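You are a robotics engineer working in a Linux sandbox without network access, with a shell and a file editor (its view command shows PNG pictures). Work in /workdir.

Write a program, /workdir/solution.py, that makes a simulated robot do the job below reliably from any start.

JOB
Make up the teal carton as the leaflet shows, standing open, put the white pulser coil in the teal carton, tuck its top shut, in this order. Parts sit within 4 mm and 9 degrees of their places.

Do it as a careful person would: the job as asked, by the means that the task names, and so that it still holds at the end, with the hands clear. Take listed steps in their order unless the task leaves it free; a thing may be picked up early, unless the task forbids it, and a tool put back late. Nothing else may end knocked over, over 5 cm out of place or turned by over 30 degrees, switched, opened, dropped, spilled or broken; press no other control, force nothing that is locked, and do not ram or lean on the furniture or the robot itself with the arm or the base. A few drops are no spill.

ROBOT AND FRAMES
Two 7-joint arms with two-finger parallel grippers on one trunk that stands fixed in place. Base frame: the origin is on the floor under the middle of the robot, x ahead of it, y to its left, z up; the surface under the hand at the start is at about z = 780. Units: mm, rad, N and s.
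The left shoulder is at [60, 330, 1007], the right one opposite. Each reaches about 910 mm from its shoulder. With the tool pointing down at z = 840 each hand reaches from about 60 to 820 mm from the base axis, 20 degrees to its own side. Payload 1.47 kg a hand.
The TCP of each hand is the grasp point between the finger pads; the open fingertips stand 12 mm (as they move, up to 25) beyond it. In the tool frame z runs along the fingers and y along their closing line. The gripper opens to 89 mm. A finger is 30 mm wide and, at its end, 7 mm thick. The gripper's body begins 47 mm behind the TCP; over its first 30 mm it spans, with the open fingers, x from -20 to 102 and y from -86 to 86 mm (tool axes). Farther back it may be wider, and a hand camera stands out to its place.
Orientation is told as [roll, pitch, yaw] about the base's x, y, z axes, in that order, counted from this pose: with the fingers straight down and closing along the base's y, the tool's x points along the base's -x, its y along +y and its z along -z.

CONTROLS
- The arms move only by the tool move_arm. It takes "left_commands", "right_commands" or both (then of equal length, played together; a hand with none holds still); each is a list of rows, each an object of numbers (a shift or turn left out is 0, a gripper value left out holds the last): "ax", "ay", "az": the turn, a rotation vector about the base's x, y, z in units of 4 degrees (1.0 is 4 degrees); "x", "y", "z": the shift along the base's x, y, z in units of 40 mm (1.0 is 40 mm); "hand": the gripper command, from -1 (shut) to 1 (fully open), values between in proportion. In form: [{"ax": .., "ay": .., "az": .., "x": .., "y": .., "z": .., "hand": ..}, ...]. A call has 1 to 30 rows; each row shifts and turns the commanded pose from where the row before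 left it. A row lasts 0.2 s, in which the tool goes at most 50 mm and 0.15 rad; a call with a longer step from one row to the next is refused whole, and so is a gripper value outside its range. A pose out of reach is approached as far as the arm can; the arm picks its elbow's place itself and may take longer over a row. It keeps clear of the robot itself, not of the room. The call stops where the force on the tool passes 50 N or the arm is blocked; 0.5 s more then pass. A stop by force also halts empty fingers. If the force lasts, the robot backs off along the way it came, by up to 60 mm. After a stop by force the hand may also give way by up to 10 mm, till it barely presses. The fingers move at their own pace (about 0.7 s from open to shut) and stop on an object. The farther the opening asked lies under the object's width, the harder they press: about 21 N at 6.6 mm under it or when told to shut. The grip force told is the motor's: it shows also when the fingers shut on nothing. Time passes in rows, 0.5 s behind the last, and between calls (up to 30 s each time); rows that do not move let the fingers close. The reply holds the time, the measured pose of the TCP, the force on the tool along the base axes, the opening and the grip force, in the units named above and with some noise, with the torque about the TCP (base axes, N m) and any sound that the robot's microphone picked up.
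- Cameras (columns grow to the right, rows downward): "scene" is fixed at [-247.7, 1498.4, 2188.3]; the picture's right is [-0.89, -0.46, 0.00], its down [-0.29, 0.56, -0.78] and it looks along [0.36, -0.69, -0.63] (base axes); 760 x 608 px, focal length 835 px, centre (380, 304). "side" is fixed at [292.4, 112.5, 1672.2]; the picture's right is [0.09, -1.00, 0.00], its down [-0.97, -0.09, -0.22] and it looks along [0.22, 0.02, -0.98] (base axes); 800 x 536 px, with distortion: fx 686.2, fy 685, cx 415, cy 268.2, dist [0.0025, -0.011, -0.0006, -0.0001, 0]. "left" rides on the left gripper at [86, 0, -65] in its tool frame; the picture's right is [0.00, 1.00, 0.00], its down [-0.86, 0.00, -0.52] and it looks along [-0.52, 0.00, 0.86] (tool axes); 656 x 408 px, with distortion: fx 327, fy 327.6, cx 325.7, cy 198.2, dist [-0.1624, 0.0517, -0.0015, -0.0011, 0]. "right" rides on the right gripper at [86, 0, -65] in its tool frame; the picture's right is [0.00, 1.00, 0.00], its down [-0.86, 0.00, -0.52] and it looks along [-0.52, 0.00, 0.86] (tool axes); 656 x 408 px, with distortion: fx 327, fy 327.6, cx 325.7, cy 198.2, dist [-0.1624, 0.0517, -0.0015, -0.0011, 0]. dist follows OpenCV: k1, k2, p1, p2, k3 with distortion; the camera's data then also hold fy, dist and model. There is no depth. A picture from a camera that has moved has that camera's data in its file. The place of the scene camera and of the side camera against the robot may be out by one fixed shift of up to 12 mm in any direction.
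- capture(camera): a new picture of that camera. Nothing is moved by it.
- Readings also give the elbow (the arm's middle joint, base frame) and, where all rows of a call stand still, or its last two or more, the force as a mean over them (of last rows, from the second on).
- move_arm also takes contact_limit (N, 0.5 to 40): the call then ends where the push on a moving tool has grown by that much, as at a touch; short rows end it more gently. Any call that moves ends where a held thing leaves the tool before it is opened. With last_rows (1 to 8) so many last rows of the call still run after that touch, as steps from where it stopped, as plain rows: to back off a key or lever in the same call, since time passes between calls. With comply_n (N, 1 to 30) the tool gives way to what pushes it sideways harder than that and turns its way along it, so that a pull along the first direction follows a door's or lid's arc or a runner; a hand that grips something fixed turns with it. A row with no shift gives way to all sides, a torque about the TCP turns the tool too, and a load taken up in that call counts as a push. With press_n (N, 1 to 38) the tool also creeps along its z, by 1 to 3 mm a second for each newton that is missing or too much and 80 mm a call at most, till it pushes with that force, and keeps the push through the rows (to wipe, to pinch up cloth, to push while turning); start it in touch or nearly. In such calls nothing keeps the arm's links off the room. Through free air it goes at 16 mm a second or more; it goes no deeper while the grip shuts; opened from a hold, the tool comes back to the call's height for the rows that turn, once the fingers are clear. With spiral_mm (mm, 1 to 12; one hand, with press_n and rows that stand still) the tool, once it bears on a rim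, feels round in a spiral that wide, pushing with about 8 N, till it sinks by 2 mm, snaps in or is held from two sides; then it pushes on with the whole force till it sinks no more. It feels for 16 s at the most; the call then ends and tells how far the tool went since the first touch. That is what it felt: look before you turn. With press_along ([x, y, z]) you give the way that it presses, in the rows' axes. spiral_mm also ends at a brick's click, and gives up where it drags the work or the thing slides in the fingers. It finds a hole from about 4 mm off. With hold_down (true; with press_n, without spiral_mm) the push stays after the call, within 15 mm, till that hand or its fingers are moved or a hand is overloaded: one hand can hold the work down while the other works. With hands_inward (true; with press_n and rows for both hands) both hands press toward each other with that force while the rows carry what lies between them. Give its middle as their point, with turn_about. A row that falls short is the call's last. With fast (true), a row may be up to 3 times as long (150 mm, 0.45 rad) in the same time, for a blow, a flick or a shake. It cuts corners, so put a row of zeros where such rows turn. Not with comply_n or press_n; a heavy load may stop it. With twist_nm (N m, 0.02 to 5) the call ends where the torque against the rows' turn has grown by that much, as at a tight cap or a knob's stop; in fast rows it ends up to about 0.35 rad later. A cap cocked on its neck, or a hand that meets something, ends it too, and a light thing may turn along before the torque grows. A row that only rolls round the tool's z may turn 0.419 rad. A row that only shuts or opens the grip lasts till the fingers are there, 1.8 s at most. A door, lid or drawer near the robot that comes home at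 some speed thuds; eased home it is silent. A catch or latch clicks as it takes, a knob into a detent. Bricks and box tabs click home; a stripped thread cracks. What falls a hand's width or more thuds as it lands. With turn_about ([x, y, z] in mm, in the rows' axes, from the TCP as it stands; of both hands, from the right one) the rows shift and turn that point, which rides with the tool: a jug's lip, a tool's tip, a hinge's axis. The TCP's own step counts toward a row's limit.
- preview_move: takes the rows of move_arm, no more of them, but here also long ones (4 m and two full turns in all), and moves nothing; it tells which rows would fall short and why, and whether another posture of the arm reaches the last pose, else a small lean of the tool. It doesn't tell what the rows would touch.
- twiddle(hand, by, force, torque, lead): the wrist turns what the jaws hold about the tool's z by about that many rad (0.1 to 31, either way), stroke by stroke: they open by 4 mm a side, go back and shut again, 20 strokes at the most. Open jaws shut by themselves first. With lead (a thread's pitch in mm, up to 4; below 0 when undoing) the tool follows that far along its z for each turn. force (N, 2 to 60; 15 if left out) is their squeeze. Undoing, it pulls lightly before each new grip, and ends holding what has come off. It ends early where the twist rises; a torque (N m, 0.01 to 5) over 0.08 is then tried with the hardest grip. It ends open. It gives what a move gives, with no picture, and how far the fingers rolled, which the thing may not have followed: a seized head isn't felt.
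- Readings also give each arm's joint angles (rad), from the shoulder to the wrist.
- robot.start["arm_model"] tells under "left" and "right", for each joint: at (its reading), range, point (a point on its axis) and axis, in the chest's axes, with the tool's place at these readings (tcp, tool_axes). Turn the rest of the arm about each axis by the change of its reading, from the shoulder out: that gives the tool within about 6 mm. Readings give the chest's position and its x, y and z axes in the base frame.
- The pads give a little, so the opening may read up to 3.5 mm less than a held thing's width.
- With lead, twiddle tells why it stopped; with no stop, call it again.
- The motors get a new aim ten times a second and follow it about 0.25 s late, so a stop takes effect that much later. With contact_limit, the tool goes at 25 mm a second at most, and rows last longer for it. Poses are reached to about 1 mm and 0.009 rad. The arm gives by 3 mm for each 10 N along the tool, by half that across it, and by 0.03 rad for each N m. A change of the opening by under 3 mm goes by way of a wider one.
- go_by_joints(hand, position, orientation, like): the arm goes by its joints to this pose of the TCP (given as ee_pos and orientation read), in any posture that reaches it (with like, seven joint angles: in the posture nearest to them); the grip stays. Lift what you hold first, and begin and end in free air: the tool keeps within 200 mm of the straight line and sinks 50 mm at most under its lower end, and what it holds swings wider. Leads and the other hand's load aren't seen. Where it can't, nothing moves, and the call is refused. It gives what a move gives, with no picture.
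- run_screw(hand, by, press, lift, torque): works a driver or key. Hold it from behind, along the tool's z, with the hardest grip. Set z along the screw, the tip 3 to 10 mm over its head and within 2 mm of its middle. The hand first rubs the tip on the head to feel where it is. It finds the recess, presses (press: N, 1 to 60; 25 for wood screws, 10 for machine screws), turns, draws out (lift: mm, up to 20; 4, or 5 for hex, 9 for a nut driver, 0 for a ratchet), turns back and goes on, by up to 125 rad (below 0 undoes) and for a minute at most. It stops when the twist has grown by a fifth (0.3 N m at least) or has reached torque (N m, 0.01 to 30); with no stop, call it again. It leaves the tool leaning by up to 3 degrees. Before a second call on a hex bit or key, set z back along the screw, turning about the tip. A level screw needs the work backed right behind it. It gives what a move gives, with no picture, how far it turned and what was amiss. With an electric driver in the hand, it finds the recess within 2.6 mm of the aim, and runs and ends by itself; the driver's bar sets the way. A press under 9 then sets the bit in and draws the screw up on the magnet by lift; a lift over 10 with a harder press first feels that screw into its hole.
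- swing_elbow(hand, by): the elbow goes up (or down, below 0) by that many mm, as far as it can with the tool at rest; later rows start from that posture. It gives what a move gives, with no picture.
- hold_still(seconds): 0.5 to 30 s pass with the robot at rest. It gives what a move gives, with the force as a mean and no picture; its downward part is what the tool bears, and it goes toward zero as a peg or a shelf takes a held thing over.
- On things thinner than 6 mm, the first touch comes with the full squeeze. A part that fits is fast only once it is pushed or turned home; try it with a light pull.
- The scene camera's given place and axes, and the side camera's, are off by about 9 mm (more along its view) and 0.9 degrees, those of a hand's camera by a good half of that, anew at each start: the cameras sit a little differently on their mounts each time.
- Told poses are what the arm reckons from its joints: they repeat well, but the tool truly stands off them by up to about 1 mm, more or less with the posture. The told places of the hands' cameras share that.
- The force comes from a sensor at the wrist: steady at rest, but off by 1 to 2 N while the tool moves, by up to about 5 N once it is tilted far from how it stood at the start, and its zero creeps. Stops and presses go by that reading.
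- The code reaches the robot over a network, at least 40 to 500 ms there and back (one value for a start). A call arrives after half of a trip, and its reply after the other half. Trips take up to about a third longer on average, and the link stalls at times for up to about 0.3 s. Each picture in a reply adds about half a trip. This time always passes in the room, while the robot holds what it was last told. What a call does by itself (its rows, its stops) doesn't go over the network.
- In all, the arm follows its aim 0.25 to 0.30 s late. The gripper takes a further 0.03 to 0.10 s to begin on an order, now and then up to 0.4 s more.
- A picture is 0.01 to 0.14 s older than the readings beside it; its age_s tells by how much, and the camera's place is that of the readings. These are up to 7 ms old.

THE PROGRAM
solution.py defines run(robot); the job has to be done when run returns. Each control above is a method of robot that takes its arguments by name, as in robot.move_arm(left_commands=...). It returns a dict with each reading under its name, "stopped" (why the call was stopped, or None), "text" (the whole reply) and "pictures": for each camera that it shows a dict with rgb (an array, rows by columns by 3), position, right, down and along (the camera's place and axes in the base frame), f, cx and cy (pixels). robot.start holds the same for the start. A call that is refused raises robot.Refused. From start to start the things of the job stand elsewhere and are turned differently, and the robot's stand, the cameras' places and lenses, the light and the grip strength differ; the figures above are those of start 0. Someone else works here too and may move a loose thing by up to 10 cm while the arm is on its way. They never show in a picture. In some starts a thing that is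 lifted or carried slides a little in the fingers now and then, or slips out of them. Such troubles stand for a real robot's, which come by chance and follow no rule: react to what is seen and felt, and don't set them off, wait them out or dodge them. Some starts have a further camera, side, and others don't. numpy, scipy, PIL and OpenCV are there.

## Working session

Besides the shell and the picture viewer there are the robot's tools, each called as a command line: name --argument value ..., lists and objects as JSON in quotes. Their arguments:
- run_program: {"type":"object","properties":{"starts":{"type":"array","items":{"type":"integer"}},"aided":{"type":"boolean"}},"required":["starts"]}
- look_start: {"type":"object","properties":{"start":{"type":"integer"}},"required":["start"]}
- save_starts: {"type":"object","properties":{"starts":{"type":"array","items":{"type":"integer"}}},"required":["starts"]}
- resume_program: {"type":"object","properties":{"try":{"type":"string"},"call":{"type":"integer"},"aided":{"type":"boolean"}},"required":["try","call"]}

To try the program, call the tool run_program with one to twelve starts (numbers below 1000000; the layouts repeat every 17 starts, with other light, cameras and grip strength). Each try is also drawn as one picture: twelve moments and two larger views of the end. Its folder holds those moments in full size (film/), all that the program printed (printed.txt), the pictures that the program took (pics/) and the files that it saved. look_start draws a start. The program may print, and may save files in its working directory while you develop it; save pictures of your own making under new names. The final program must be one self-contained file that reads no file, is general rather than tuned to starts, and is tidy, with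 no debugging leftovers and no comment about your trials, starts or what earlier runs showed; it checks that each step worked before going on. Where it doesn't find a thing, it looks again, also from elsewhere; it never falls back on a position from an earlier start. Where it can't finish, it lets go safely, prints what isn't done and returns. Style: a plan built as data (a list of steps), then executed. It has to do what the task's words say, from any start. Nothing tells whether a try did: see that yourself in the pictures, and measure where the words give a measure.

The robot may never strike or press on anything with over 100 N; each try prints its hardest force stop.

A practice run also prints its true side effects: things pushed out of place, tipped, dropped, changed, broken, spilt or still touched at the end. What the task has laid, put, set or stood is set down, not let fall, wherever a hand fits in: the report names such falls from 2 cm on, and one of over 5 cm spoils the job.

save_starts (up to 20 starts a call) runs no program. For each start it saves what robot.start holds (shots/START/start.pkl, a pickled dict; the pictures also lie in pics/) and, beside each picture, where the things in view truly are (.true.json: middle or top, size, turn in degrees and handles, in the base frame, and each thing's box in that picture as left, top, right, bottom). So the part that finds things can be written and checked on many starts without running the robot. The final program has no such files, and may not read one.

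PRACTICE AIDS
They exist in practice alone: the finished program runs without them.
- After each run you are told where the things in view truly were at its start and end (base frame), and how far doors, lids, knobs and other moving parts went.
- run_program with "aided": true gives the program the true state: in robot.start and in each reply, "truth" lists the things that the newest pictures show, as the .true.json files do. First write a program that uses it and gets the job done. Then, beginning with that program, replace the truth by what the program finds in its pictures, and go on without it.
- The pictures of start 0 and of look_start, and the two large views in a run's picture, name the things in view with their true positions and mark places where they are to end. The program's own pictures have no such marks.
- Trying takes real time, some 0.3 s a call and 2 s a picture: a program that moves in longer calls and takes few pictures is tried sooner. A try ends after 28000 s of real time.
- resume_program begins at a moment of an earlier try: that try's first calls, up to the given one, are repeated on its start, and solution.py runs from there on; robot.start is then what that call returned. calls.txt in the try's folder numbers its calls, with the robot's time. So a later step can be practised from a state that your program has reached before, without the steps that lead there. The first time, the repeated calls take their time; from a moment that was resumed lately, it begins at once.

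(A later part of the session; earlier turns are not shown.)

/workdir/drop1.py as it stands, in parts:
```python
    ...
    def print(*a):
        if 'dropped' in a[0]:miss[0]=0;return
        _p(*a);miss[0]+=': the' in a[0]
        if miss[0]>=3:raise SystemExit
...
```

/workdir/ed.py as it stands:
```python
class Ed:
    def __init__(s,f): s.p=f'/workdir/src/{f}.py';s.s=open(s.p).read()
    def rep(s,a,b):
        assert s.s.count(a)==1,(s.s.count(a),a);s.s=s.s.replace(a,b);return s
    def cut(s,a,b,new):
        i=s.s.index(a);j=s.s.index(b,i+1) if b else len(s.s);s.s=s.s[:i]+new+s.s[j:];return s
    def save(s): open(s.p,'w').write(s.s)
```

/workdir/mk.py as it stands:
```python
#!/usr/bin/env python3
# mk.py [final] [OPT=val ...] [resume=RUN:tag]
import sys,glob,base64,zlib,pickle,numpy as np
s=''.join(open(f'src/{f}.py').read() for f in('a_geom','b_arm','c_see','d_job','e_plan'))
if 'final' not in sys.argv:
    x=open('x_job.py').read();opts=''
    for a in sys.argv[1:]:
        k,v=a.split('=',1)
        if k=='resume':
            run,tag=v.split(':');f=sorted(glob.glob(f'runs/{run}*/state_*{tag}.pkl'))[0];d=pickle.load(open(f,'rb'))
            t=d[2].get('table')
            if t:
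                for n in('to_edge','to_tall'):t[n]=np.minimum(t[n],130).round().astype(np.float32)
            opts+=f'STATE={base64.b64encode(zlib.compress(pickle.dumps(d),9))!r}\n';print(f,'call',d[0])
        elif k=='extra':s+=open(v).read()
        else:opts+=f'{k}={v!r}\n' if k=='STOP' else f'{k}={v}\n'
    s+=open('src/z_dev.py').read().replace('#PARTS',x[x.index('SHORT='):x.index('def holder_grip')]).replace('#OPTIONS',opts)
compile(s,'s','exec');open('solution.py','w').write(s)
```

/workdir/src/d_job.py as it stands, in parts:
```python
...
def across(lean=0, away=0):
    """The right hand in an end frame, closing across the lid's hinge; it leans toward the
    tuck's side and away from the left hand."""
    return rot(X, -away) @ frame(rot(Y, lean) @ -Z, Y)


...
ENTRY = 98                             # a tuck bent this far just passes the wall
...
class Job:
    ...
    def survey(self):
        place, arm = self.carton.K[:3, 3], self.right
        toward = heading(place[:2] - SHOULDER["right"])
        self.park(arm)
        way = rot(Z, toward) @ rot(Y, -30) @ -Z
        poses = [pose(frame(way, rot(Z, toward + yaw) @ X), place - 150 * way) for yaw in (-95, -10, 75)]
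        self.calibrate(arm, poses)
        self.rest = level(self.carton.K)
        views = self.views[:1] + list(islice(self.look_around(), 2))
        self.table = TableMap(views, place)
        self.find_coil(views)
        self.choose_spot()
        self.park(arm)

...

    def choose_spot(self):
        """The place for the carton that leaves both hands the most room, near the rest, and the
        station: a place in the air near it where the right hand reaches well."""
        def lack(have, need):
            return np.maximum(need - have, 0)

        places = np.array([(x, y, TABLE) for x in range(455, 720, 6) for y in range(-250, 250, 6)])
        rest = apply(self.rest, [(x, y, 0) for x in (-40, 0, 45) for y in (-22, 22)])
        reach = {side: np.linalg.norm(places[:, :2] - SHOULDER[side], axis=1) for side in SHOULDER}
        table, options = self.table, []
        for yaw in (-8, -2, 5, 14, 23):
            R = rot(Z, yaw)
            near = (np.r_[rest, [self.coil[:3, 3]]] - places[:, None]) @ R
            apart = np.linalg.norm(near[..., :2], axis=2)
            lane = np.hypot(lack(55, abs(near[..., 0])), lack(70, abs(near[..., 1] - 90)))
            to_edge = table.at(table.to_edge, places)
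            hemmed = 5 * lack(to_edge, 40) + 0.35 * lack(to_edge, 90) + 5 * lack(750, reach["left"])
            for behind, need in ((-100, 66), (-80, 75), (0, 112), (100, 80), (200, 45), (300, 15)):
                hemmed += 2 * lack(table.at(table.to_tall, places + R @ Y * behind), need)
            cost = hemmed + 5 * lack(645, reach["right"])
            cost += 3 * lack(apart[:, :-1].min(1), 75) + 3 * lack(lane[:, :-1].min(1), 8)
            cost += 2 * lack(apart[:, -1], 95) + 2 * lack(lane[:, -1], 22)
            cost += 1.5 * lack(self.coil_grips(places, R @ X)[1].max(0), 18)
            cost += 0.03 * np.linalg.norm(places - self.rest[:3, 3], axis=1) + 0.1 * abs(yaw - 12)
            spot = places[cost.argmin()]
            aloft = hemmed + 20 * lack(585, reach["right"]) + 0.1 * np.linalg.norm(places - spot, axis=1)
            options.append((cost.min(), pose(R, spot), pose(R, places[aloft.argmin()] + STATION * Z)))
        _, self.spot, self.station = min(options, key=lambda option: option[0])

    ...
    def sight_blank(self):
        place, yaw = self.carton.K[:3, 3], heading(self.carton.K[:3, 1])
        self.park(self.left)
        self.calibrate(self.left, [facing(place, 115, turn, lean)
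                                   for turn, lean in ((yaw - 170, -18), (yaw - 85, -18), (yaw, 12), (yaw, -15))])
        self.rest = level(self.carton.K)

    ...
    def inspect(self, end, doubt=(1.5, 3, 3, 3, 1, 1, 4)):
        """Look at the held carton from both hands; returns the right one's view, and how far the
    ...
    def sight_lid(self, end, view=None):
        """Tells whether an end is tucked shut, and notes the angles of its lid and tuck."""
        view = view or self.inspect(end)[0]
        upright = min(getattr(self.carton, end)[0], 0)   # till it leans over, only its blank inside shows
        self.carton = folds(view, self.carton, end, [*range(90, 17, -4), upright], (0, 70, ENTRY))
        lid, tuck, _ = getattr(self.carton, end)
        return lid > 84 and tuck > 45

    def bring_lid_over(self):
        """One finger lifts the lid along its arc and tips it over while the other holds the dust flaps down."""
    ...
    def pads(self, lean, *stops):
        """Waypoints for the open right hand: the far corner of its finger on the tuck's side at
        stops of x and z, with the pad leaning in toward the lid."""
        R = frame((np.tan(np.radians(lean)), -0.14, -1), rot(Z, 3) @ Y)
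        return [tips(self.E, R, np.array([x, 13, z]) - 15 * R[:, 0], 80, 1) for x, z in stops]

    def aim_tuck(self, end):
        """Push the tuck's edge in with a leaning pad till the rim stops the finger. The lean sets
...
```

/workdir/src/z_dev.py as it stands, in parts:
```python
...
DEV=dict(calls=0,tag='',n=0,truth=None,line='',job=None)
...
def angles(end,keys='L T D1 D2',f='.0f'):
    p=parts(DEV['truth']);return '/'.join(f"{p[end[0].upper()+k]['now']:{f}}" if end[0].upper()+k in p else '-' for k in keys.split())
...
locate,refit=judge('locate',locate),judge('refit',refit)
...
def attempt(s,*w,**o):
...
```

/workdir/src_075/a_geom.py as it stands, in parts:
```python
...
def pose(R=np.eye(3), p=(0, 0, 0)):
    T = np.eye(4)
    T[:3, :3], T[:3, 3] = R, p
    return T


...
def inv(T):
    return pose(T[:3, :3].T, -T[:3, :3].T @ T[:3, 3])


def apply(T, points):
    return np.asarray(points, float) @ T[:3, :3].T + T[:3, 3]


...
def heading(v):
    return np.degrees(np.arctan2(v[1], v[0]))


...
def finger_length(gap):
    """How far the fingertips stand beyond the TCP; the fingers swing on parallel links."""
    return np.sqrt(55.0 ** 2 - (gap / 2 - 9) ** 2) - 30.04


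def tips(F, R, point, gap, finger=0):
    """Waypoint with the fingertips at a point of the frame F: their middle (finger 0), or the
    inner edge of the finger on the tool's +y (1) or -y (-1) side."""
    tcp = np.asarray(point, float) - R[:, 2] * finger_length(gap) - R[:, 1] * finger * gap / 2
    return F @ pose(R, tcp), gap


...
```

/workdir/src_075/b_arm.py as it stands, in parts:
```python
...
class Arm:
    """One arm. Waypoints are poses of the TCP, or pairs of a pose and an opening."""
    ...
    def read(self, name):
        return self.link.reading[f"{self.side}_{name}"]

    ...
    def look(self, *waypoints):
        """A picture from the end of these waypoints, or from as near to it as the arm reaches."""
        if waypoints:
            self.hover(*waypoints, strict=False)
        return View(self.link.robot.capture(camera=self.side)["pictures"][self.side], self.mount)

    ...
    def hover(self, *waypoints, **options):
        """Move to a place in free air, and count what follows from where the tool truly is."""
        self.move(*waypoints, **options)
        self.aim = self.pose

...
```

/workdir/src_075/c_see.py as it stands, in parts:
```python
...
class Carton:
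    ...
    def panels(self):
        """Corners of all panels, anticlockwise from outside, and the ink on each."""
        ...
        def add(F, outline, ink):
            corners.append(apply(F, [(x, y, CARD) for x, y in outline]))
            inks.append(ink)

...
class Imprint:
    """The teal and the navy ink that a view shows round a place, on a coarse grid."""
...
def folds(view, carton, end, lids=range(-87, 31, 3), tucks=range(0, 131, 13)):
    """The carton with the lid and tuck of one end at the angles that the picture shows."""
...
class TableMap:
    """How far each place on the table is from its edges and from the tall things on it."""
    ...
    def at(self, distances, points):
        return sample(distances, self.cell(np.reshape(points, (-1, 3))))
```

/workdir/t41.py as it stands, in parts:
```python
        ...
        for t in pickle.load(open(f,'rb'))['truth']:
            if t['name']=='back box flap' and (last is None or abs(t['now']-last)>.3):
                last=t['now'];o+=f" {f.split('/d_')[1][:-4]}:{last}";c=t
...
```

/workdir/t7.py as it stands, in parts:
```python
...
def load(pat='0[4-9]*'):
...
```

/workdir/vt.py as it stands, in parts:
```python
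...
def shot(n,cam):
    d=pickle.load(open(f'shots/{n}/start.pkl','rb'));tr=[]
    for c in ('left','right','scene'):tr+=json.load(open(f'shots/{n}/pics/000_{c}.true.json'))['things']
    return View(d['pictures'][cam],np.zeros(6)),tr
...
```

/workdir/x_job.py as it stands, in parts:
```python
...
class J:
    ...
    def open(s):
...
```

```bash
cd /workdir; cat > e3.py <<'E'
from ed import Ed
e=Ed('c_see')
e.cut('    best = max(fits, key=lambda found: found[1])[0]','class Imprint:','''    scores = [(share > 0.5) * likeness(views, found) - 0.002 * abs(found.corner - carton.corner) for found, share in fits]
    return fits[np.argmax(scores)][0], max(scores)


def likeness(views, carton):
    return np.mean([Imprint(view, carton.K[:3, 3]).likeness(*carton.panels()) for view in views])


''')
e.save()
e=Ed('d_job')
e.rep('''        carton, likeness = refit(views, believed)
        if likeness < 0.43:''','''        carton, score = refit(views, believed)
        if score < 0.4:''')
e.rep('''                    carton, likeness = locate(views, self.carton, place)
                    if likeness > 0.4:''','''                    carton, score = locate(views, self.carton, place)
                    if score > 0.4:''')
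e.rep('PAD_LEAN = 11.5 ','PAD_LEAN = 11.0 ')
e.rep('self.pads(lean, (2, 17))','self.pads(lean, (2, 14.5))')
e.cut('    def sight_lid(self, end, view=None):','    def bring_lid_over(self):','''    def sight_lid(self, end, view=None):
        """Tells whether an end is tucked shut, and notes the angles of its lid and tuck."""
        view, believed = view or self.inspect(end)[0], getattr(self.carton, end)[0]
        upright = min(believed, 0)     # till it leans over, only its blank inside shows
        for lean in (20, -20, None):   # glare may hide its print from one side
            self.carton = folds(view, self.carton, end, [*range(90, 17, -4), upright], (0, 70, ENTRY))
            lid, tuck, _ = getattr(self.carton, end)
            if lid > 10 or believed < 10 or not lean:
                return lid > 84 and tuck > 45
            view = self.right.look(tips(self.E, across(lean, 8), (1.6 * lean, -10, 85), self.right.opening))

''')
e.rep('''        arm.attempt(*self.pads(3, (5, 1)), step=2, contact_limit=5)
        arm.hover(*self.pads(3, (5, 60)), step=15)
        self.carton = replace(self.carton, **{end: (90, ENTRY, 90)})
        if not self.sight_lid(end):
            self.pad_lean[end] += 1.3
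''','''        arm.attempt(*self.pads(3, (5, 1)), step=2, contact_limit=5)
        blocked = arm.pose[2, 3] > self.pads(3, (5, 6))[0][0][2, 3]
        arm.hover(*self.pads(3, (5, 60)), step=15)
        self.carton = replace(self.carton, **{end: (72 if blocked else 90, ENTRY, 90)})
        if blocked or not self.sight_lid(end):
            self.pad_lean[end] += 1.3
''')
e.save()
E
python3 e3.py; cat > t42.py <<'E'
from vt import *
import inspect as I
code=open('src/d_job.py').read();a=code.index('    def choose_spot');b=code.index('    # ---',a)
import textwrap
seen=set()
for f in sorted(glob.glob('runs/0[5-7]*/state_*sight_blank.pkl'),reverse=True):
    n=int(f.split('_start')[1].split('/')[0])
    if n%17 in seen:continue
    st=pickle.load(open(f,'rb'))[2]
    if not st.get('table'):continue
    seen.add(n%17);j=Job.__new__(Job);vars(j).update(st);t=TableMap.__new__(TableMap);vars(t).update(st['table']);j.table=t
    tr=shot(n%17,'right')[1];fl=[x for x in tr if 'box flap' in x['name']];o=f'{n%17:2d}'
    for need in sys.argv[1:]:
        ns={};exec(textwrap.dedent(code[a:b]).replace('(-100, 66)',need).replace('_, self.spot','self.cost, self.spot'),globals(),ns);ns['choose_spot'](j)
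        p=j.spot[:3,3];d=min((abs((np.array(x['centre'])-p)@np.cross(x['axis'],Z)) for x in fl if abs(x['axis'][0])>.6),default=0)
        rest=apply(j.rest,[(x,y,0) for x in(-40,0,45) for y in(-22,22)])
        o+=f" | {p[:2].astype(int)} y{heading(j.spot[:3,0]):.0f} cost{j.cost:.0f} flap{d:.0f} tall{t.at(t.to_tall,p-100*j.spot[:3,1])[0]:.0f} rest{np.linalg.norm((rest-p)[:,:2],axis=1).min():.0f} coil{np.linalg.norm((j.coil[:3,3]-p)[:2]):.0f}"
    print(o)
E
python3 t42.py '(-100, 66)' '(-100, 84)'
```

```text
 4 | [491  26] y23 cost18 flap170 tall68 rest176 coil108 | [485  44] y23 cost27 flap188 tall86 rest158 coil94
 1 | [ 509 -178] y23 cost13 flap166 tall66 rest234 coil136 | [ 497 -154] y23 cost16 flap190 tall90 rest209 coil116
16 | [485 152] y14 cost16 flap446 tall173 rest75 coil318 | [485 152] y14 cost16 flap446 tall173 rest75 coil318
15 | [473 164] y23 cost52 flap458 tall196 rest65 coil234 | [473 164] y23 cost52 flap458 tall196 rest65 coil234
14 | [ 533 -178] y23 cost10 flap166 tall68 rest195 coil108 | [485 -34] y14 cost17 flap310 tall178 rest76 coil98
13 | [521 -46] y14 cost8 flap198 tall91 rest213 coil104 | [521 -46] y14 cost8 flap198 tall91 rest213 coil104
12 | [ 551 -166] y-8 cost10 flap178 tall70 rest206 coil132 | [ 557 -136] y-8 cost10 flap208 tall100 rest177 coil110
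11 | [473 104] y23 cost23 flap298 tall162 rest113 coil94 | [473 104] y23 cost23 flap298 tall162 rest113 coil94
10 | [491 -76] y23 cost19 flap168 tall66 rest245 coil136 | [473 -58] y23 cost27 flap186 tall84 rest231 coil128
 3 | [479 152] y14 cost17 flap396 tall188 rest76 coil234 | [479 152] y14 cost17 flap396 tall188 rest76 coil234
 9 | [473 146] y23 cost22 flap340 tall183 rest83 coil106 | [473 146] y23 cost22 flap340 tall183 rest83 coil106
 8 | [ 551 -178] y23 cost11 flap166 tall66 rest165 coil99 | [473 122] y14 cost20 flap466 tall196 rest76 coil247
 7 | [563  68] y14 cost27 flap295 tall191 rest76 coil150 | [563  68] y14 cost27 flap295 tall191 rest76 coil150
 6 | [485 -28] y23 cost28 flap166 tall66 rest167 coil109 | [479 -10] y23 cost35 flap184 tall84 rest152 coil108
 5 | [ 551 -106] y-8 cost8 flap188 tall82 rest189 coil150 | [ 557 -100] y-8 cost9 flap194 tall87 rest183 coil147
 2 | [527  14] y14 cost28 flap258 tall125 rest81 coil140 | [527  14] y14 cost28 flap258 tall125 rest81 coil140
 0 | [473 146] y14 cost21 flap290 tall183 rest77 coil101 | [473 146] y14 cost21 flap290 tall183 rest77 coil101
```

```bash
cd /workdir; python3 - <<'E'
from ed import Ed
Ed('d_job').rep('(-100, 66)','(-100, 80)').save()
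E
./mk.py; cp -r src src_079
```

```text
(no output)
```

run_program --starts '[40,41,42,43,46,48]' --aided true

```text
start 40: the program ran to its end; ended at 343 s after 222 calls; force stops 0; side effects: none; picture: runs/079_start40/film.png
truly, at the start (base frame, mm): white pulser coil middle [583.0, 18.0, 790.0], turned 40.0 degrees; teal carton top [516.0, 143.0, 819.0], turned 150.0 degrees; back box flap middle [565.0, -194.0, 915.0], turned to -18.0 degrees (shut 90.0, open -18.0); top tuck middle [524.0, 245.0, 802.0], turned to 0.0 degrees (shut 90.0, open 0.0); left box flap middle [456.0, -280.0, 912.0], turned to -18.0 degrees (shut 90.0, open -18.0); top lid middle [510.0, 221.0, 802.0], turned to 0.0 degrees (shut 90.0, open 0.0); sealed carton middle [495.0, -233.0, 850.0], turned 0.0 degrees; carton panel middle [488.0, 183.0, 802.0], turned to 6.0 degrees (shut 0.0, open 90.0); side panel middle [488.0, 183.0, 799.0], turned to 6.0 degrees (shut 0.0, open 90.0); top far-side dust flap middle [541.0, 189.0, 800.0], turned to 0.0 degrees (shut 90.0, open 0.0); carton panel middle [526.0, 161.0, 800.0], turned to 6.0 degrees (shut 0.0, open 90.0); sealed carton middle [542.0, -233.0, 850.0], turned 0.0 degrees; bottom label-side dust flap middle [471.0, 155.0, 799.0], turned to -0.0 degrees (shut 90.0, open 0.0); blank rest middle [510.0, 170.0, 789.0], turned -120.0 degrees; sealed carton middle [495.0, -280.0, 850.0], turned 0.0 degrees; bottom far-side dust flap middle [511.0, 132.0, 799.0], turned to 0.0 degrees (shut 90.0, open 0.0)
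truly, at the end (base frame, mm): teal carton middle [505.0, -1.0, 803.0], turned 22.0 degrees; white pulser coil middle [583.0, 18.0, 790.0], turned 40.0 degrees; teal carton top [492.0, -28.0, 803.0], turned 22.0 degrees; top far-side dust flap middle [470.0, 20.0, 825.0], turned to 0.0 degrees (shut 90.0, open 0.0); carton panel middle [484.0, -9.0, 825.0], turned to 90.1 degrees (shut 0.0, open 90.0); bottom far-side dust flap middle [495.0, -33.0, 815.0], turned to 64.1 degrees (shut 90.0, open 0.0); top lid middle [446.0, 23.0, 803.0], turned to -0.0 degrees (shut 90.0, open 0.0); carton panel middle [463.0, -18.0, 803.0], turned to 90.1 degrees (shut 0.0, open 90.0); top tuck middle [435.0, 48.0, 803.0], turned to 0.1 degrees (shut 90.0, open 0.0); bottom label-side dust flap middle [491.0, -29.0, 792.0], turned to 94.4 degrees (shut 90.0, open 0.0); bottom lid middle [515.0, -44.0, 803.0], turned to 18.7 degrees (shut 90.0, open 0.0); top label-side dust flap middle [472.0, 21.0, 780.0], turned to 0.4 degrees (shut 90.0, open 0.0); side panel middle [484.0, -9.0, 780.0], turned to 90.1 degrees (shut 0.0, open 90.0); bottom tuck middle [510.0, -61.0, 803.0], turned to 125.9 degrees (shut 90.0, open 0.0); left box flap middle [456.0, -280.0, 912.0], turned to -18.0 degrees (shut 90.0, open -18.0); blank rest middle [510.0, 170.0, 789.0], turned -120.0 degrees
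truly, parts that move: back box flap turns from 90 (shut) to -18 (open) degrees: -18 at the start, -18 to -18 on the way, -18 at the end; top tuck turns from 90 (shut) to 0 (open) degrees: 0 at the start, 0 to 0.1 on the way, 0.1 at the end; left box flap turns from 90 (shut) to -18 (open) degrees: -18 at the start, -18 to -18 on the way, -18 at the end; top lid turns from 90 (shut) to 0 (open) degrees: 0 at the start, -0.1 to 0.2 on the way, -0 at the end; carton panel turns from 0 (shut) to 90 (open) degrees: 6 at the start, 6 to 6 on the way, 6 at the end; side panel turns from 0 (shut) to 90 (open) degrees: 6 at the start, 6 to 134.4 on the way, 90.1 at the end; top far-side dust flap turns from 90 (shut) to 0 (open) degrees: 0 at the start, 0 to 0 on the way, 0 at the end; carton panel turns from 0 (shut) to 90 (open) degrees: 6 at the start, 6 to 6 on the way, 6 at the end
1 survey: spot [485. -10.] 23 mount [ -2.1  -2.7 -12. ] coil err [0.  0.3]
41 lift_carton: refit 0.50 k0 S102 tilt0 [0,-1,-1,0,0,0]
79 tuckb: lid-27(-29) [62/62/85/89 62(62) lean11.0 F2.8 12.6/126.2] lid25(25)
tuck the bottom shut: the lid is not tucked in
109 tuckb: lid24(24) [67/53/86/94 60(53) lean12.3 F2.5 12.6/120.4] lid24(24)
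tuck the bottom shut: the lid is not tucked in
145 tuckb: lid24(24) [64/59/86/94 60(59) lean13.6 F2.9 12.5/122.6] lid22(21)
tuck the bottom shut: the lid is not tucked in
181 tuckb: lid22(21) [66/61/86/94 60(61) lean14.9 F2.5 12.5/125.0] lid26(26)
tuck the bottom shut: the lid is not tucked in
Not done: tuck the bottom shut, turn the carton over, crease the top tuck, lay the top lid back, widen the opening, stand the carton, pick up the coil, put the coil in, steady the carton, fold the top dust flaps, tuck the top shut, let go
calls 222 t 343

start 41: the program ran to its end; ended at 864 s after 453 calls; force stops 0; side effects: none; picture: runs/079_start41/film.png
truly, at the start (base frame, mm): white pulser coil middle [592.0, -78.0, 790.0], turned 136.0 degrees; teal carton top [508.0, 138.0, 819.0], turned -113.0 degrees; top tuck middle [406.0, 133.0, 802.0], turned to 0.0 degrees (shut 90.0, open 0.0); top far-side dust flap middle [459.0, 157.0, 800.0], turned to 0.0 degrees (shut 90.0, open 0.0); top lid middle [431.0, 123.0, 802.0], turned to 0.0 degrees (shut 90.0, open 0.0); carton panel middle [489.0, 146.0, 800.0], turned to 6.0 degrees (shut 0.0, open 90.0); carton panel middle [472.0, 105.0, 802.0], turned to 6.0 degrees (shut 0.0, open 90.0); bottom far-side dust flap middle [519.0, 135.0, 799.0], turned to 0.0 degrees (shut 90.0, open 0.0); blank rest middle [482.0, 128.0, 789.0], turned -23.0 degrees; bottom lid middle [530.0, 129.0, 796.0], turned to -0.0 degrees (shut 90.0, open 0.0); bottom label-side dust flap middle [502.0, 92.0, 799.0], turned to -0.0 degrees (shut 90.0, open 0.0); bottom tuck middle [556.0, 118.0, 796.0], turned to -0.0 degrees (shut 90.0, open 0.0); carton leaflet middle [753.0, 154.0, 913.0], turned -47.0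 degrees; back box flap middle [784.0, -127.0, 915.0], turned to -18.0 degrees (shut 90.0, open -18.0)
truly, at the end (base frame, mm): teal carton middle [541.0, 62.0, 803.0], turned -76.0 degrees; white pulser coil middle [565.0, 68.0, 792.0], turned 107.0 degrees; teal carton top [563.0, 67.0, 783.0], turned -76.0 degrees; top tuck middle [570.0, 70.0, 869.0], turned to 73.7 degrees (shut 90.0, open 0.0); top lid middle [581.0, 73.0, 848.0], turned to 10.0 degrees (shut 90.0, open 0.0); top far-side dust flap middle [561.0, 81.0, 832.0], turned to 53.5 degrees (shut 90.0, open 0.0); top label-side dust flap middle [564.0, 56.0, 826.0], turned to 83.0 degrees (shut 90.0, open 0.0); side panel middle [568.0, 46.0, 803.0], turned to 92.0 degrees (shut 0.0, open 90.0); carton panel middle [584.0, 74.0, 803.0], turned to 92.0 degrees (shut 0.0, open 90.0); carton panel middle [557.0, 90.0, 803.0], turned to 92.0 degrees (shut 0.0, open 90.0); bottom tuck middle [582.0, 72.0, 787.0], turned to 100.5 degrees (shut 90.0, open 0.0); bottom label-side dust flap middle [566.0, 57.0, 781.0], turned to 89.4 degrees (shut 90.0, open 0.0); bottom lid middle [563.0, 67.0, 780.0], turned to 90.0 degrees (shut 90.0, open 0.0); bottom far-side dust flap middle [559.0, 78.0, 781.0], turned to 89.3 degrees (shut 90.0, open 0.0); blank rest middle [482.0, 128.0, 789.0], turned -23.0 degrees; carton leaflet middle [755.0, 155.0, 913.0], turned -47.0 degrees
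truly, parts that move: top tuck turns from 90 (shut) to 0 (open) degrees: 0 at the start, 0 to 130 on the way, 73.7 at the end; top far-side dust flap turns from 90 (shut) to 0 (open) degrees: 0 at the start, 0 to 98.2 on the way, 53.5 at the end; top lid turns from 90 (shut) to 0 (open) degrees: 0 at the start, -88.3 to 60.3 on the way, 10 at the end; carton panel turns from 0 (shut) to 90 (open) degrees: 6 at the start, 6 to 6 on the way, 6 at the end; carton panel turns from 0 (shut) to 90 (open) degrees: 6 at the start, 6 to 6 on the way, 6 at the end; bottom far-side dust flap turns from 90 (shut) to 0 (open) degrees: 0 at the start, 0 to 96.9 on the way, 89.3 at the end; bottom lid turns from 90 (shut) to 0 (open) degrees: -0 at the start, -73 to 90 on the way, 90 at the end; bottom label-side dust flap turns from 90 (shut) to 0 (open) degrees: -0 at the start, -0 to 95.6 on the way, 89.4 at the end
1 survey: spot [563.  68.] 14 mount [-2.7  1.6 -4.3] coil err [-0.3  0.3]
41 lift_carton: refit 0.58 k0 S106 tilt0 [0,0,-1,1,0,0]
79 tuckb: lid-34(-32) [65/78/85/90 78(78) lean11.0 F1.9 23.7/130.0] lid26(28)
tuck the bottom shut: the lid is not tucked in
115 tuckb: lid23(28) [63/56/85/95 60(56) lean12.3 F1.9 14.4/116.1] lid22(24)
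tuck the bottom shut: the lid is not tucked in
156 tuckb: lid22(23) [66/62/86/95 61(62) lean13.6 F2.4 19.3/130.0] lid22(25)
tuck the bottom shut: the lid is not tucked in
195 tuckb: lid25(24) [66/67/86/96 67(67) lean14.9 F1.7 60.8/100.6] lid90(90) > 90.0/100.6/89.3/95.5
280 pick_coil: coil err [-0.8  0.3]
288 put_coil: in K [ -0.7 -11.5  -0.6] 2.0 0 seen [-0.5 -0.4] -60/58/0/-35
315 tuckt: lid-72(-58) [60/63/86/83 65(63) lean11.0 F2.2 10.6/75.8] q0.50 [ 0  2 -1  0 -1  0] lid26(11)
tuck the top shut: the lid is not tucked in
353 tuckt: q0.46 [ 0  1 -1  0 -1  2] lid26(11) [58/96/86/83 98(96) lean12.3 F2.4 10.1/103.4] q0.49 [ 1  1 -1  0  0  0] lid26(11)
tuck the top shut: the lid is not tucked in
396 tuckt: q0.45 [ 0  1 -1  0 -1  1] lid15(11) [60/57/86/83 60(57) lean13.6 F1.9 8.5/73.6] q0.52 [ 1  1 -1 -1 -1  0] lid26(9)
tuck the top shut: the lid is not tucked in
437 tuckt: q0.39 [ 0  1 -1  0 -1  3]
tuck the top shut: the carton is not seen in the left hand
Not done: tuck the top shut, let go
calls 453 t 864

start 42: the program ran to its end; ended at 359 s after 234 calls; force stops 0; side effects: none; picture: runs/079_start42/film.png
truly, at the start (base frame, mm): white pulser coil middle [598.0, -93.0, 790.0], turned -67.0 degrees; teal carton top [558.0, -6.0, 819.0], turned 156.0 degrees; back box flap middle [565.0, -344.0, 915.0], turned to -18.0 degrees (shut 90.0, open -18.0); top lid middle [544.0, 72.0, 802.0], turned to 0.0 degrees (shut 90.0, open 0.0); carton panel middle [526.0, 31.0, 802.0], turned to 6.0 degrees (shut 0.0, open 90.0); top tuck middle [555.0, 97.0, 802.0], turned to 0.0 degrees (shut 90.0, open 0.0); side panel middle [526.0, 31.0, 799.0], turned to 6.0 degrees (shut 0.0, open 90.0); bottom label-side dust flap middle [512.0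, 2.0, 799.0], turned to -0.0 degrees (shut 90.0, open 0.0); left box flap middle [456.0, -430.0, 912.0], turned to -18.0 degrees (shut 90.0, open -18.0); bottom tuck middle [537.0, -53.0, 796.0], turned to -0.0 degrees (shut 90.0, open 0.0); top far-side dust flap middle [578.0, 43.0, 800.0], turned to 0.0 degrees (shut 90.0, open 0.0); sealed carton middle [495.0, -383.0, 850.0], turned 0.0 degrees; carton panel middle [566.0, 13.0, 800.0], turned to 6.0 degrees (shut 0.0, open 90.0); blank rest middle [549.0, 21.0, 789.0], turned -114.0 degrees; bottom far-side dust flap middle [554.0, -17.0, 799.0], turned to 0.0 degrees (shut 90.0, open 0.0); bottom lid middle [548.0, -28.0, 796.0], turned to -0.0 degrees (shut 90.0, open 0.0)
truly, at the end (base frame, mm): teal carton middle [502.0, 126.0, 803.0], turned 14.0 degrees; white pulser coil middle [598.0, -93.0, 790.0], turned -67.0 degrees; teal carton top [485.0, 101.0, 803.0], turned 14.0 degrees; top far-side dust flap middle [471.0, 152.0, 825.0], turned to 0.0 degrees (shut 90.0, open 0.0); carton panel middle [480.0, 121.0, 825.0], turned to 90.3 degrees (shut 0.0, open 90.0); bottom far-side dust flap middle [487.0, 94.0, 816.0], turned to 58.4 degrees (shut 90.0, open 0.0); top lid middle [448.0, 159.0, 803.0], turned to 0.3 degrees (shut 90.0, open 0.0); carton panel middle [458.0, 115.0, 803.0], turned to 90.3 degrees (shut 0.0, open 90.0); top tuck middle [441.0, 186.0, 803.0], turned to 0.1 degrees (shut 90.0, open 0.0); top label-side dust flap middle [473.0, 152.0, 783.0], turned to 13.1 degrees (shut 90.0, open 0.0); bottom label-side dust flap middle [484.0, 101.0, 792.0], turned to 99.6 degrees (shut 90.0, open 0.0); bottom lid middle [506.0, 82.0, 803.0], turned to 16.0 degrees (shut 90.0, open 0.0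); side panel middle [480.0, 121.0, 780.0], turned to 90.3 degrees (shut 0.0, open 90.0); bottom tuck middle [499.0, 64.0, 803.0], turned to 115.2 degrees (shut 90.0, open 0.0); blank rest middle [549.0, 20.0, 789.0], turned -114.0 degrees; left box flap middle [456.0, -430.0, 912.0], turned to -18.0 degrees (shut 90.0, open -18.0)
truly, parts that move: back box flap turns from 90 (shut) to -18 (open) degrees: -18 at the start, -18 to -18 on the way, -18 at the end; top lid turns from 90 (shut) to 0 (open) degrees: 0 at the start, 0 to 0.3 on the way, 0.3 at the end; carton panel turns from 0 (shut) to 90 (open) degrees: 6 at the start, 6 to 6 on the way, 6 at the end; top tuck turns from 90 (shut) to 0 (open) degrees: 0 at the start, 0 to 0.1 on the way, 0.1 at the end; side panel turns from 0 (shut) to 90 (open) degrees: 6 at the start, 6 to 133.3 on the way, 90.3 at the end; bottom label-side dust flap turns from 90 (shut) to 0 (open) degrees: -0 at the start, -0 to 99.6 on the way, 99.6 at the end; left box flap turns from 90 (shut) to -18 (open) degrees: -18 at the start, -18 to -18 on the way, -18 at the end; bottom tuck turns from 90 (shut) to 0 (open) degrees: -0 at the start, -0 to 118.9 on the way, 115.2 at the end
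1 survey: spot [479. 122.] 14 mount [-0.5 -3.1  7.9] coil err [0.7 0. ]
41 lift_carton: refit 0.53 k0 S94 tilt-0 [0,1,-1,1,0,-1]
79 tuckb: lid-27(-27) [64/56/85/88 60(56) lean11.0 F2.6 12.9/113.2] lid22(22)
tuck the bottom shut: the lid is not tucked in
112 tuckb: lid22(22) [61/58/85/99 60(58) lean12.3 F2.2 12.8/111.4] lid19(20)
tuck the bottom shut: the lid is not tucked in
151 tuckb: lid19(19) [66/60/86/100 60(60) lean13.6 F1.7 12.9/118.8] lid23(24)
tuck the bottom shut: the lid is not tucked in
189 tuckb: lid23(23) [63/62/85/100 61(62) lean14.9 F2.5 12.9/114.5] lid19(19)
tuck the bottom shut: the lid is not tucked in
Not done: tuck the bottom shut, turn the carton over, crease the top tuck, lay the top lid back, widen the opening, stand the carton, pick up the coil, put the coil in, steady the carton, fold the top dust flaps, tuck the top shut, let go
calls 234 t 359

start 43: the program ran to its end; ended at 97 s after 66 calls; force stops 0; side effects: blank rest is still touched; picture: runs/079_start43/film.png
truly, at the start (base frame, mm): white pulser coil middle [530.0, 56.0, 790.0], turned 94.0 degrees; teal carton top [571.0, 212.0, 819.0], turned 171.0 degrees; back box flap middle [565.0, -194.0, 915.0], turned to -18.0 degrees (shut 90.0, open -18.0); left box flap middle [456.0, -280.0, 912.0], turned to -18.0 degrees (shut 90.0, open -18.0); sealed carton middle [495.0, -233.0, 850.0], turned 0.0 degrees; sealed carton middle [542.0, -233.0, 850.0], turned 0.0 degrees; sealed carton middle [588.0, -233.0, 850.0], turned 0.0 degrees; sealed carton middle [495.0, -280.0, 850.0], turned 0.0 degrees; sealed carton middle [542.0, -280.0, 850.0], turned 0.0 degrees; top tuck middle [542.0, 311.0, 802.0], turned to 0.0 degrees (shut 90.0, open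 0.0); sealed carton middle [635.0, -233.0, 850.0], turned 0.0 degrees; top lid middle [538.0, 283.0, 802.0], turned to 0.0 degrees (shut 90.0, open 0.0); sealed carton middle [588.0, -280.0, 850.0], turned 0.0 degrees; carton panel middle [531.0, 239.0, 802.0], turned to 6.0 degrees (shut 0.0, open 90.0); sealed carton middle [495.0, -326.0, 850.0], turned 0.0 degrees; side panel middle [531.0, 239.0, 799.0], turned to 6.0 degrees (shut 0.0, open 90.0)
truly, at the end (base frame, mm): teal carton middle [613.0, 227.0, 805.0], turned 171.0 degrees; white pulser coil middle [530.0, 56.0, 790.0], turned 94.0 degrees; teal carton top [602.0, 209.0, 825.0], turned 171.0 degrees; carton panel middle [569.0, 234.0, 805.0], turned to 22.2 degrees (shut 0.0, open 90.0); side panel middle [571.0, 234.0, 796.0], turned to 22.2 degrees (shut 0.0, open 90.0); carton panel middle [611.0, 228.0, 814.0], turned to 22.2 degrees (shut 0.0, open 90.0); blank rest middle [556.0, 236.0, 789.0], turned -99.0 degrees; bottom label-side dust flap middle [565.0, 202.0, 796.0], turned to -0.0 degrees (shut 90.0, open 0.0); top far-side dust flap middle [615.0, 260.0, 814.0], turned to 0.0 degrees (shut 90.0, open 0.0); bottom far-side dust flap middle [608.0, 196.0, 814.0], turned to 0.0 degrees (shut 90.0, open 0.0); top lid middle [576.0, 278.0, 805.0], turned to 1.4 degrees (shut 90.0, open 0.0); bottom lid middle [606.0, 183.0, 804.0], turned to -0.9 degrees (shut 90.0, open 0.0); top tuck middle [581.0, 305.0, 804.0], turned to 0.1 degrees (shut 90.0, open 0.0); bottom tuck middle [603.0, 156.0, 804.0], turned to -0.0 degrees (shut 90.0, open 0.0); left box flap middle [456.0, -280.0, 912.0], turned to -18.0 degrees (shut 90.0, open -18.0); carton leaflet middle [744.0, 62.0, 913.0], turned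 -92.0 degrees
truly, parts that move: back box flap turns from 90 (shut) to -18 (open) degrees: -18 at the start, -18 to -18 on the way, -18 at the end; left box flap turns from 90 (shut) to -18 (open) degrees: -18 at the start, -18 to -18 on the way, -18 at the end; top tuck turns from 90 (shut) to 0 (open) degrees: 0 at the start, 0 to 0.1 on the way, 0.1 at the end; top lid turns from 90 (shut) to 0 (open) degrees: 0 at the start, 0 to 1.4 on the way, 1.4 at the end; carton panel turns from 0 (shut) to 90 (open) degrees: 6 at the start, 6 to 6 on the way, 6 at the end; side panel turns from 0 (shut) to 90 (open) degrees: 6 at the start, 6 to 22.9 on the way, 22.2 at the end; right box flap turns from 90 (shut) to -18 (open) degrees: -18 at the start, -18 to -18 on the way, -18 at the end; front box flap turns from 90 (shut) to -18 (open) degrees: -18 at the start, -18 to -18 on the way, -18 at the end
1 survey: spot [473. 140.] 23 mount [-3.9 -1.5 -0.8] coil err [ 0.  -0.3]
41 lift_carton: refit 0.60 k0 S21 tilt-0 [0,1,-1,0,-2,1]
lift the carton: the carton has folded flat again
47 open_blank: <stopped in row 7 (left hand): the force on the tool changed >
open the blank: the left arm stopped: stopped in row 7 (left hand): the force on the tool changed by as much as was asked; the commanded pose now lies on the row's line, as far along as the tool got
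52 open_blank: <stopped in row 7 (left hand): the force on the tool changed >
open the blank: the left arm stopped: stopped in row 7 (left hand): the force on the tool changed by as much as was asked; the commanded pose now lies on the row's line, as far along as the tool got
57 open_blank: <stopped in row 7 (left hand): the force on the tool changed >
open the blank: the left arm stopped: stopped in row 7 (left hand): the force on the tool changed by as much as was asked; the commanded pose now lies on the row's line, as far along as the tool got
62 open_blank: <stopped in row 7 (left hand): the force on the tool changed >
open the blank: the left arm stopped: stopped in row 7 (left hand): the force on the tool changed by as much as was asked; the commanded pose now lies on the row's line, as far along as the tool got
Not done: open the blank, lift the carton, square the carton, crease the bottom tuck, fold the bottom dust flaps, tuck the bottom shut, turn the carton over, crease the top tuck, lay the top lid back, widen the opening, stand the carton, pick up the coil, put the coil in, steady the carton, fold the top dust flaps, tuck the top shut, let go
calls 66 t 97

start 46: the program ran to its end; ended at 405 s after 229 calls; force stops 0; side effects: none; picture: runs/079_start46/film.png
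truly, at the start (base frame, mm): white pulser coil middle [489.0, -49.0, 790.0], turned 49.0 degrees; teal carton top [577.0, 66.0, 819.0], turned -156.0 degrees; back box flap middle [565.0, -344.0, 915.0], turned to -18.0 degrees (shut 90.0, open -18.0); sealed carton middle [495.0, -383.0, 850.0], turned 0.0 degrees; left box flap middle [456.0, -430.0, 912.0], turned to -18.0 degrees (shut 90.0, open -18.0); bottom label-side dust flap middle [541.0, 36.0, 799.0], turned to -0.0 degrees (shut 90.0, open 0.0); carton panel middle [529.0, 66.0, 802.0], turned to 6.0 degrees (shut 0.0, open 90.0); bottom tuck middle [599.0, 19.0, 796.0], turned to -0.0 degrees (shut 90.0, open 0.0); bottom lid middle [587.0, 44.0, 796.0], turned to -0.0 degrees (shut 90.0, open 0.0); sealed carton middle [495.0, -430.0, 850.0], turned 0.0 degrees; bottom far-side dust flap middle [583.0, 56.0, 799.0], turned to 0.0 degrees (shut 90.0, open 0.0); carton leaflet middle [742.0, -74.0, 913.0], turned -91.0 degrees; sealed carton middle [542.0, -430.0, 850.0], turned 0.0 degrees; top lid middle [511.0, 107.0, 802.0], turned to 0.0 degrees (shut 90.0, open 0.0); carton panel middle [569.0, 85.0, 800.0], turned to 6.0 degrees (shut 0.0, open 90.0); blank rest middle [552.0, 77.0, 789.0], turned -66.0 degrees
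truly, at the end (base frame, mm): teal carton middle [579.0, -140.0, 803.0], turned -12.0 degrees; white pulser coil middle [489.0, -49.0, 790.0], turned 49.0 degrees; teal carton top [554.0, -157.0, 803.0], turned -12.0 degrees; top far-side dust flap middle [561.0, -104.0, 825.0], turned to 0.0 degrees (shut 90.0, open 0.0); carton panel middle [557.0, -136.0, 825.0], turned to 90.0 degrees (shut 0.0, open 90.0); bottom far-side dust flap middle [555.0, -163.0, 815.0], turned to 63.0 degrees (shut 90.0, open 0.0); top lid middle [541.0, -89.0, 803.0], turned to 0.3 degrees (shut 90.0, open 0.0); carton panel middle [535.0, -133.0, 803.0], turned to 90.0 degrees (shut 0.0, open 90.0); top tuck middle [545.0, -62.0, 803.0], turned to 0.1 degrees (shut 90.0, open 0.0); bottom label-side dust flap middle [553.0, -157.0, 792.0], turned to 97.1 degrees (shut 90.0, open 0.0); top label-side dust flap middle [563.0, -105.0, 781.0], turned to 5.1 degrees (shut 90.0, open 0.0); bottom lid middle [567.0, -182.0, 803.0], turned to 17.9 degrees (shut 90.0, open 0.0); side panel middle [557.0, -136.0, 780.0], turned to 90.0 degrees (shut 0.0, open 90.0); bottom tuck middle [553.0, -195.0, 803.0], turned to 121.8 degrees (shut 90.0, open 0.0); carton leaflet middle [742.0, -74.0, 913.0], turned -91.0 degrees; blank rest middle [552.0, 76.0, 789.0], turned -65.0 degrees
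truly, parts that move: back box flap turns from 90 (shut) to -18 (open) degrees: -18 at the start, -18 to -18 on the way, -18 at the end; left box flap turns from 90 (shut) to -18 (open) degrees: -18 at the start, -18 to -18 on the way, -18 at the end; bottom label-side dust flap turns from 90 (shut) to 0 (open) degrees: -0 at the start, -0 to 97.1 on the way, 97.1 at the end; carton panel turns from 0 (shut) to 90 (open) degrees: 6 at the start, 6 to 6 on the way, 6 at the end; bottom tuck turns from 90 (shut) to 0 (open) degrees: -0 at the start, -0 to 130 on the way, 121.8 at the end; bottom lid turns from 90 (shut) to 0 (open) degrees: -0 at the start, -74.3 to 67.8 on the way, 17.9 at the end; bottom far-side dust flap turns from 90 (shut) to 0 (open) degrees: 0 at the start, 0 to 91.2 on the way, 63 at the end; top lid turns from 90 (shut) to 0 (open) degrees: 0 at the start, 0 to 0.3 on the way, 0.3 at the end
1 survey: spot [ 557. -136.] -8 mount [-0.4  0.7  0.7] coil err [0.7 0. ]
41 lift_carton: refit 0.57 k0 S104 tilt-0 [0,0,0,0,0,0]
79 tuckb: lid-34(-32) [68/89/86/97 87(89) M0.27@94 lean11.0 F1.0 26.3/130.0] lid30(29)
tuck the bottom shut: the lid is not tucked in
112 tuckb: lid30(29) [61/56/85/97 60(56) lean12.3 F1.7 13.4/112.4] lid20(19)
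tuck the bottom shut: the lid is not tucked in
149 tuckb: lid19(19) [61/57/85/97 60(57) lean13.6 F1.3 13.3/116.7] lid18(18)
tuck the bottom shut: the lid is not tucked in
186 tuckb: lid18(18) [63/59/85/97 60(59) lean14.9 F1.7 13.7/121.8] lid23(23)
tuck the bottom shut: the lid is not tucked in
Not done: tuck the bottom shut, turn the carton over, crease the top tuck, lay the top lid back, widen the opening, stand the carton, pick up the coil, put the coil in, steady the carton, fold the top dust flaps, tuck the top shut, let go
calls 229 t 405

start 48: the program ran to its end; ended at 423 s after 237 calls; force stops 0; side effects: none; picture: runs/079_start48/film.png
truly, at the start (base frame, mm): white pulser coil middle [573.0, -77.0, 790.0], turned 130.0 degrees; teal carton top [600.0, 33.0, 819.0], turned -166.0 degrees; back box flap middle [565.0, -344.0, 915.0], turned to -18.0 degrees (shut 90.0, open -18.0); left box flap middle [456.0, -430.0, 912.0], turned to -18.0 degrees (shut 90.0, open -18.0); sealed carton middle [495.0, -383.0, 850.0], turned 0.0 degrees; sealed carton middle [542.0, -383.0, 850.0], turned 0.0 degrees; top tuck middle [536.0, 113.0, 802.0], turned to 0.0 degrees (shut 90.0, open 0.0); sealed carton middle [495.0, -430.0, 850.0], turned 0.0 degrees; top lid middle [542.0, 86.0, 802.0], turned to 0.0 degrees (shut 90.0, open 0.0); sealed carton middle [588.0, -383.0, 850.0], turned 0.0 degrees; sealed carton middle [542.0, -430.0, 850.0], turned 0.0 degrees; top far-side dust flap middle [587.0, 84.0, 800.0], turned to 0.0 degrees (shut 90.0, open 0.0); carton panel middle [553.0, 43.0, 802.0], turned to 6.0 degrees (shut 0.0, open 90.0); side panel middle [553.0, 43.0, 799.0], turned to 6.0 degrees (shut 0.0, open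 90.0); sealed carton middle [495.0, -476.0, 850.0], turned 0.0 degrees; sealed carton middle [635.0, -383.0, 850.0], turned 0.0 degrees
truly, at the end (base frame, mm): teal carton middle [506.0, -27.0, 803.0], turned 15.0 degrees; white pulser coil middle [573.0, -77.0, 790.0], turned 130.0 degrees; teal carton top [490.0, -52.0, 801.0], turned 15.0 degrees; top far-side dust flap middle [474.0, -2.0, 825.0], turned to 0.0 degrees (shut 90.0, open 0.0); carton panel middle [483.0, -33.0, 825.0], turned to 94.1 degrees (shut 0.0, open 90.0); bottom far-side dust flap middle [491.0, -60.0, 817.0], turned to 50.1 degrees (shut 90.0, open 0.0); top lid middle [452.0, 5.0, 803.0], turned to 0.3 degrees (shut 90.0, open 0.0); carton panel middle [463.0, -38.0, 803.0], turned to 94.1 degrees (shut 0.0, open 90.0); top tuck middle [445.0, 32.0, 803.0], turned to 0.1 degrees (shut 90.0, open 0.0); bottom label-side dust flap middle [490.0, -54.0, 792.0], turned to 89.1 degrees (shut 90.0, open 0.0); bottom lid middle [511.0, -71.0, 802.0], turned to 17.2 degrees (shut 90.0, open 0.0); top label-side dust flap middle [479.0, 0.0, 780.0], turned to -0.0 degrees (shut 90.0, open 0.0); side panel middle [486.0, -32.0, 780.0], turned to 94.1 degrees (shut 0.0, open 90.0); bottom tuck middle [503.0, -89.0, 801.0], turned to 114.4 degrees (shut 90.0, open 0.0); blank rest middle [577.0, 48.0, 789.0], turned -76.0 degrees; left box flap middle [456.0, -430.0, 912.0], turned to -18.0 degrees (shut 90.0, open -18.0)
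truly, parts that move: back box flap turns from 90 (shut) to -18 (open) degrees: -18 at the start, -18 to -18 on the way, -18 at the end; left box flap turns from 90 (shut) to -18 (open) degrees: -18 at the start, -18 to -18 on the way, -18 at the end; top tuck turns from 90 (shut) to 0 (open) degrees: 0 at the start, 0 to 0.1 on the way, 0.1 at the end; top lid turns from 90 (shut) to 0 (open) degrees: 0 at the start, 0 to 0.3 on the way, 0.3 at the end; top far-side dust flap turns from 90 (shut) to 0 (open) degrees: 0 at the start, 0 to 0 on the way, 0 at the end; carton panel turns from 0 (shut) to 90 (open) degrees: 6 at the start, 6 to 6 on the way, 6 at the end; side panel turns from 0 (shut) to 90 (open) degrees: 6 at the start, 6 to 131.8 on the way, 94.1 at the end; bottom label-side dust flap turns from 90 (shut) to 0 (open) degrees: -0 at the start, -0 to 89.1 on the way, 89.1 at the end
1 survey: spot [485. -34.] 14 mount [2.7 2.  5.2] coil err [-0.3  1. ]
41 lift_carton: refit 0.47 k0 S104 tilt-0 [-1,0,0,0,3,-1]
79 tuckb: lid-36(-34) [58/80/84/84 80(80) lean11.0 F2.1 19.9/130.0] lid25(24)
tuck the bottom shut: the lid is not tucked in
114 tuckb: lid25(24) [63/57/85/89 60(57) lean12.3 F1.6 12.9/120.9] lid20(20)
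tuck the bottom shut: the lid is not tucked in
152 tuckb: lid19(20) [59/58/84/89 60(58) lean13.6 F1.7 14.2/116.0] lid17(18)
tuck the bottom shut: the lid is not tucked in
189 tuckb: lid18(18) [57/61/81/89 60(61) lean14.9 F2.3 17.8/114.4] lid18(19)
tuck the bottom shut: the lid is not tucked in
Not done: tuck the bottom shut, turn the carton over, crease the top tuck, lay the top lid back, widen the opening, stand the carton, pick up the coil, put the coil in, steady the carton, fold the top dust flaps, tuck the top shut, let go
calls 237 t 423
```

```bash
cd /workdir
cat > probe5.py <<'E'


def hook():
    _s=Arm.send
    def send(s,rows,**o):
        r=_s(s,rows,**o)
        if DEV['tag'].startswith('tuck') and s.side=='right':
            e=DEV['tag'][-1];p=apply(inv(DEV['job'].E)@s.pose,(15,s.gap/2,finger_length(s.gap)))
            print(f"t{s.link.reading['clock']:.0f} f2 {p[0]:.1f},{p[2]:.1f} g{s.gap:.0f}",angles(e,'L T D1 D2'))
        return r
    Arm.send=send
E
./mk.py resume=079_start40:tuckb extra=probe5.py STOP=tuckb
```

```text
runs/079_start40/state_0079_tuckb.pkl call 79
```

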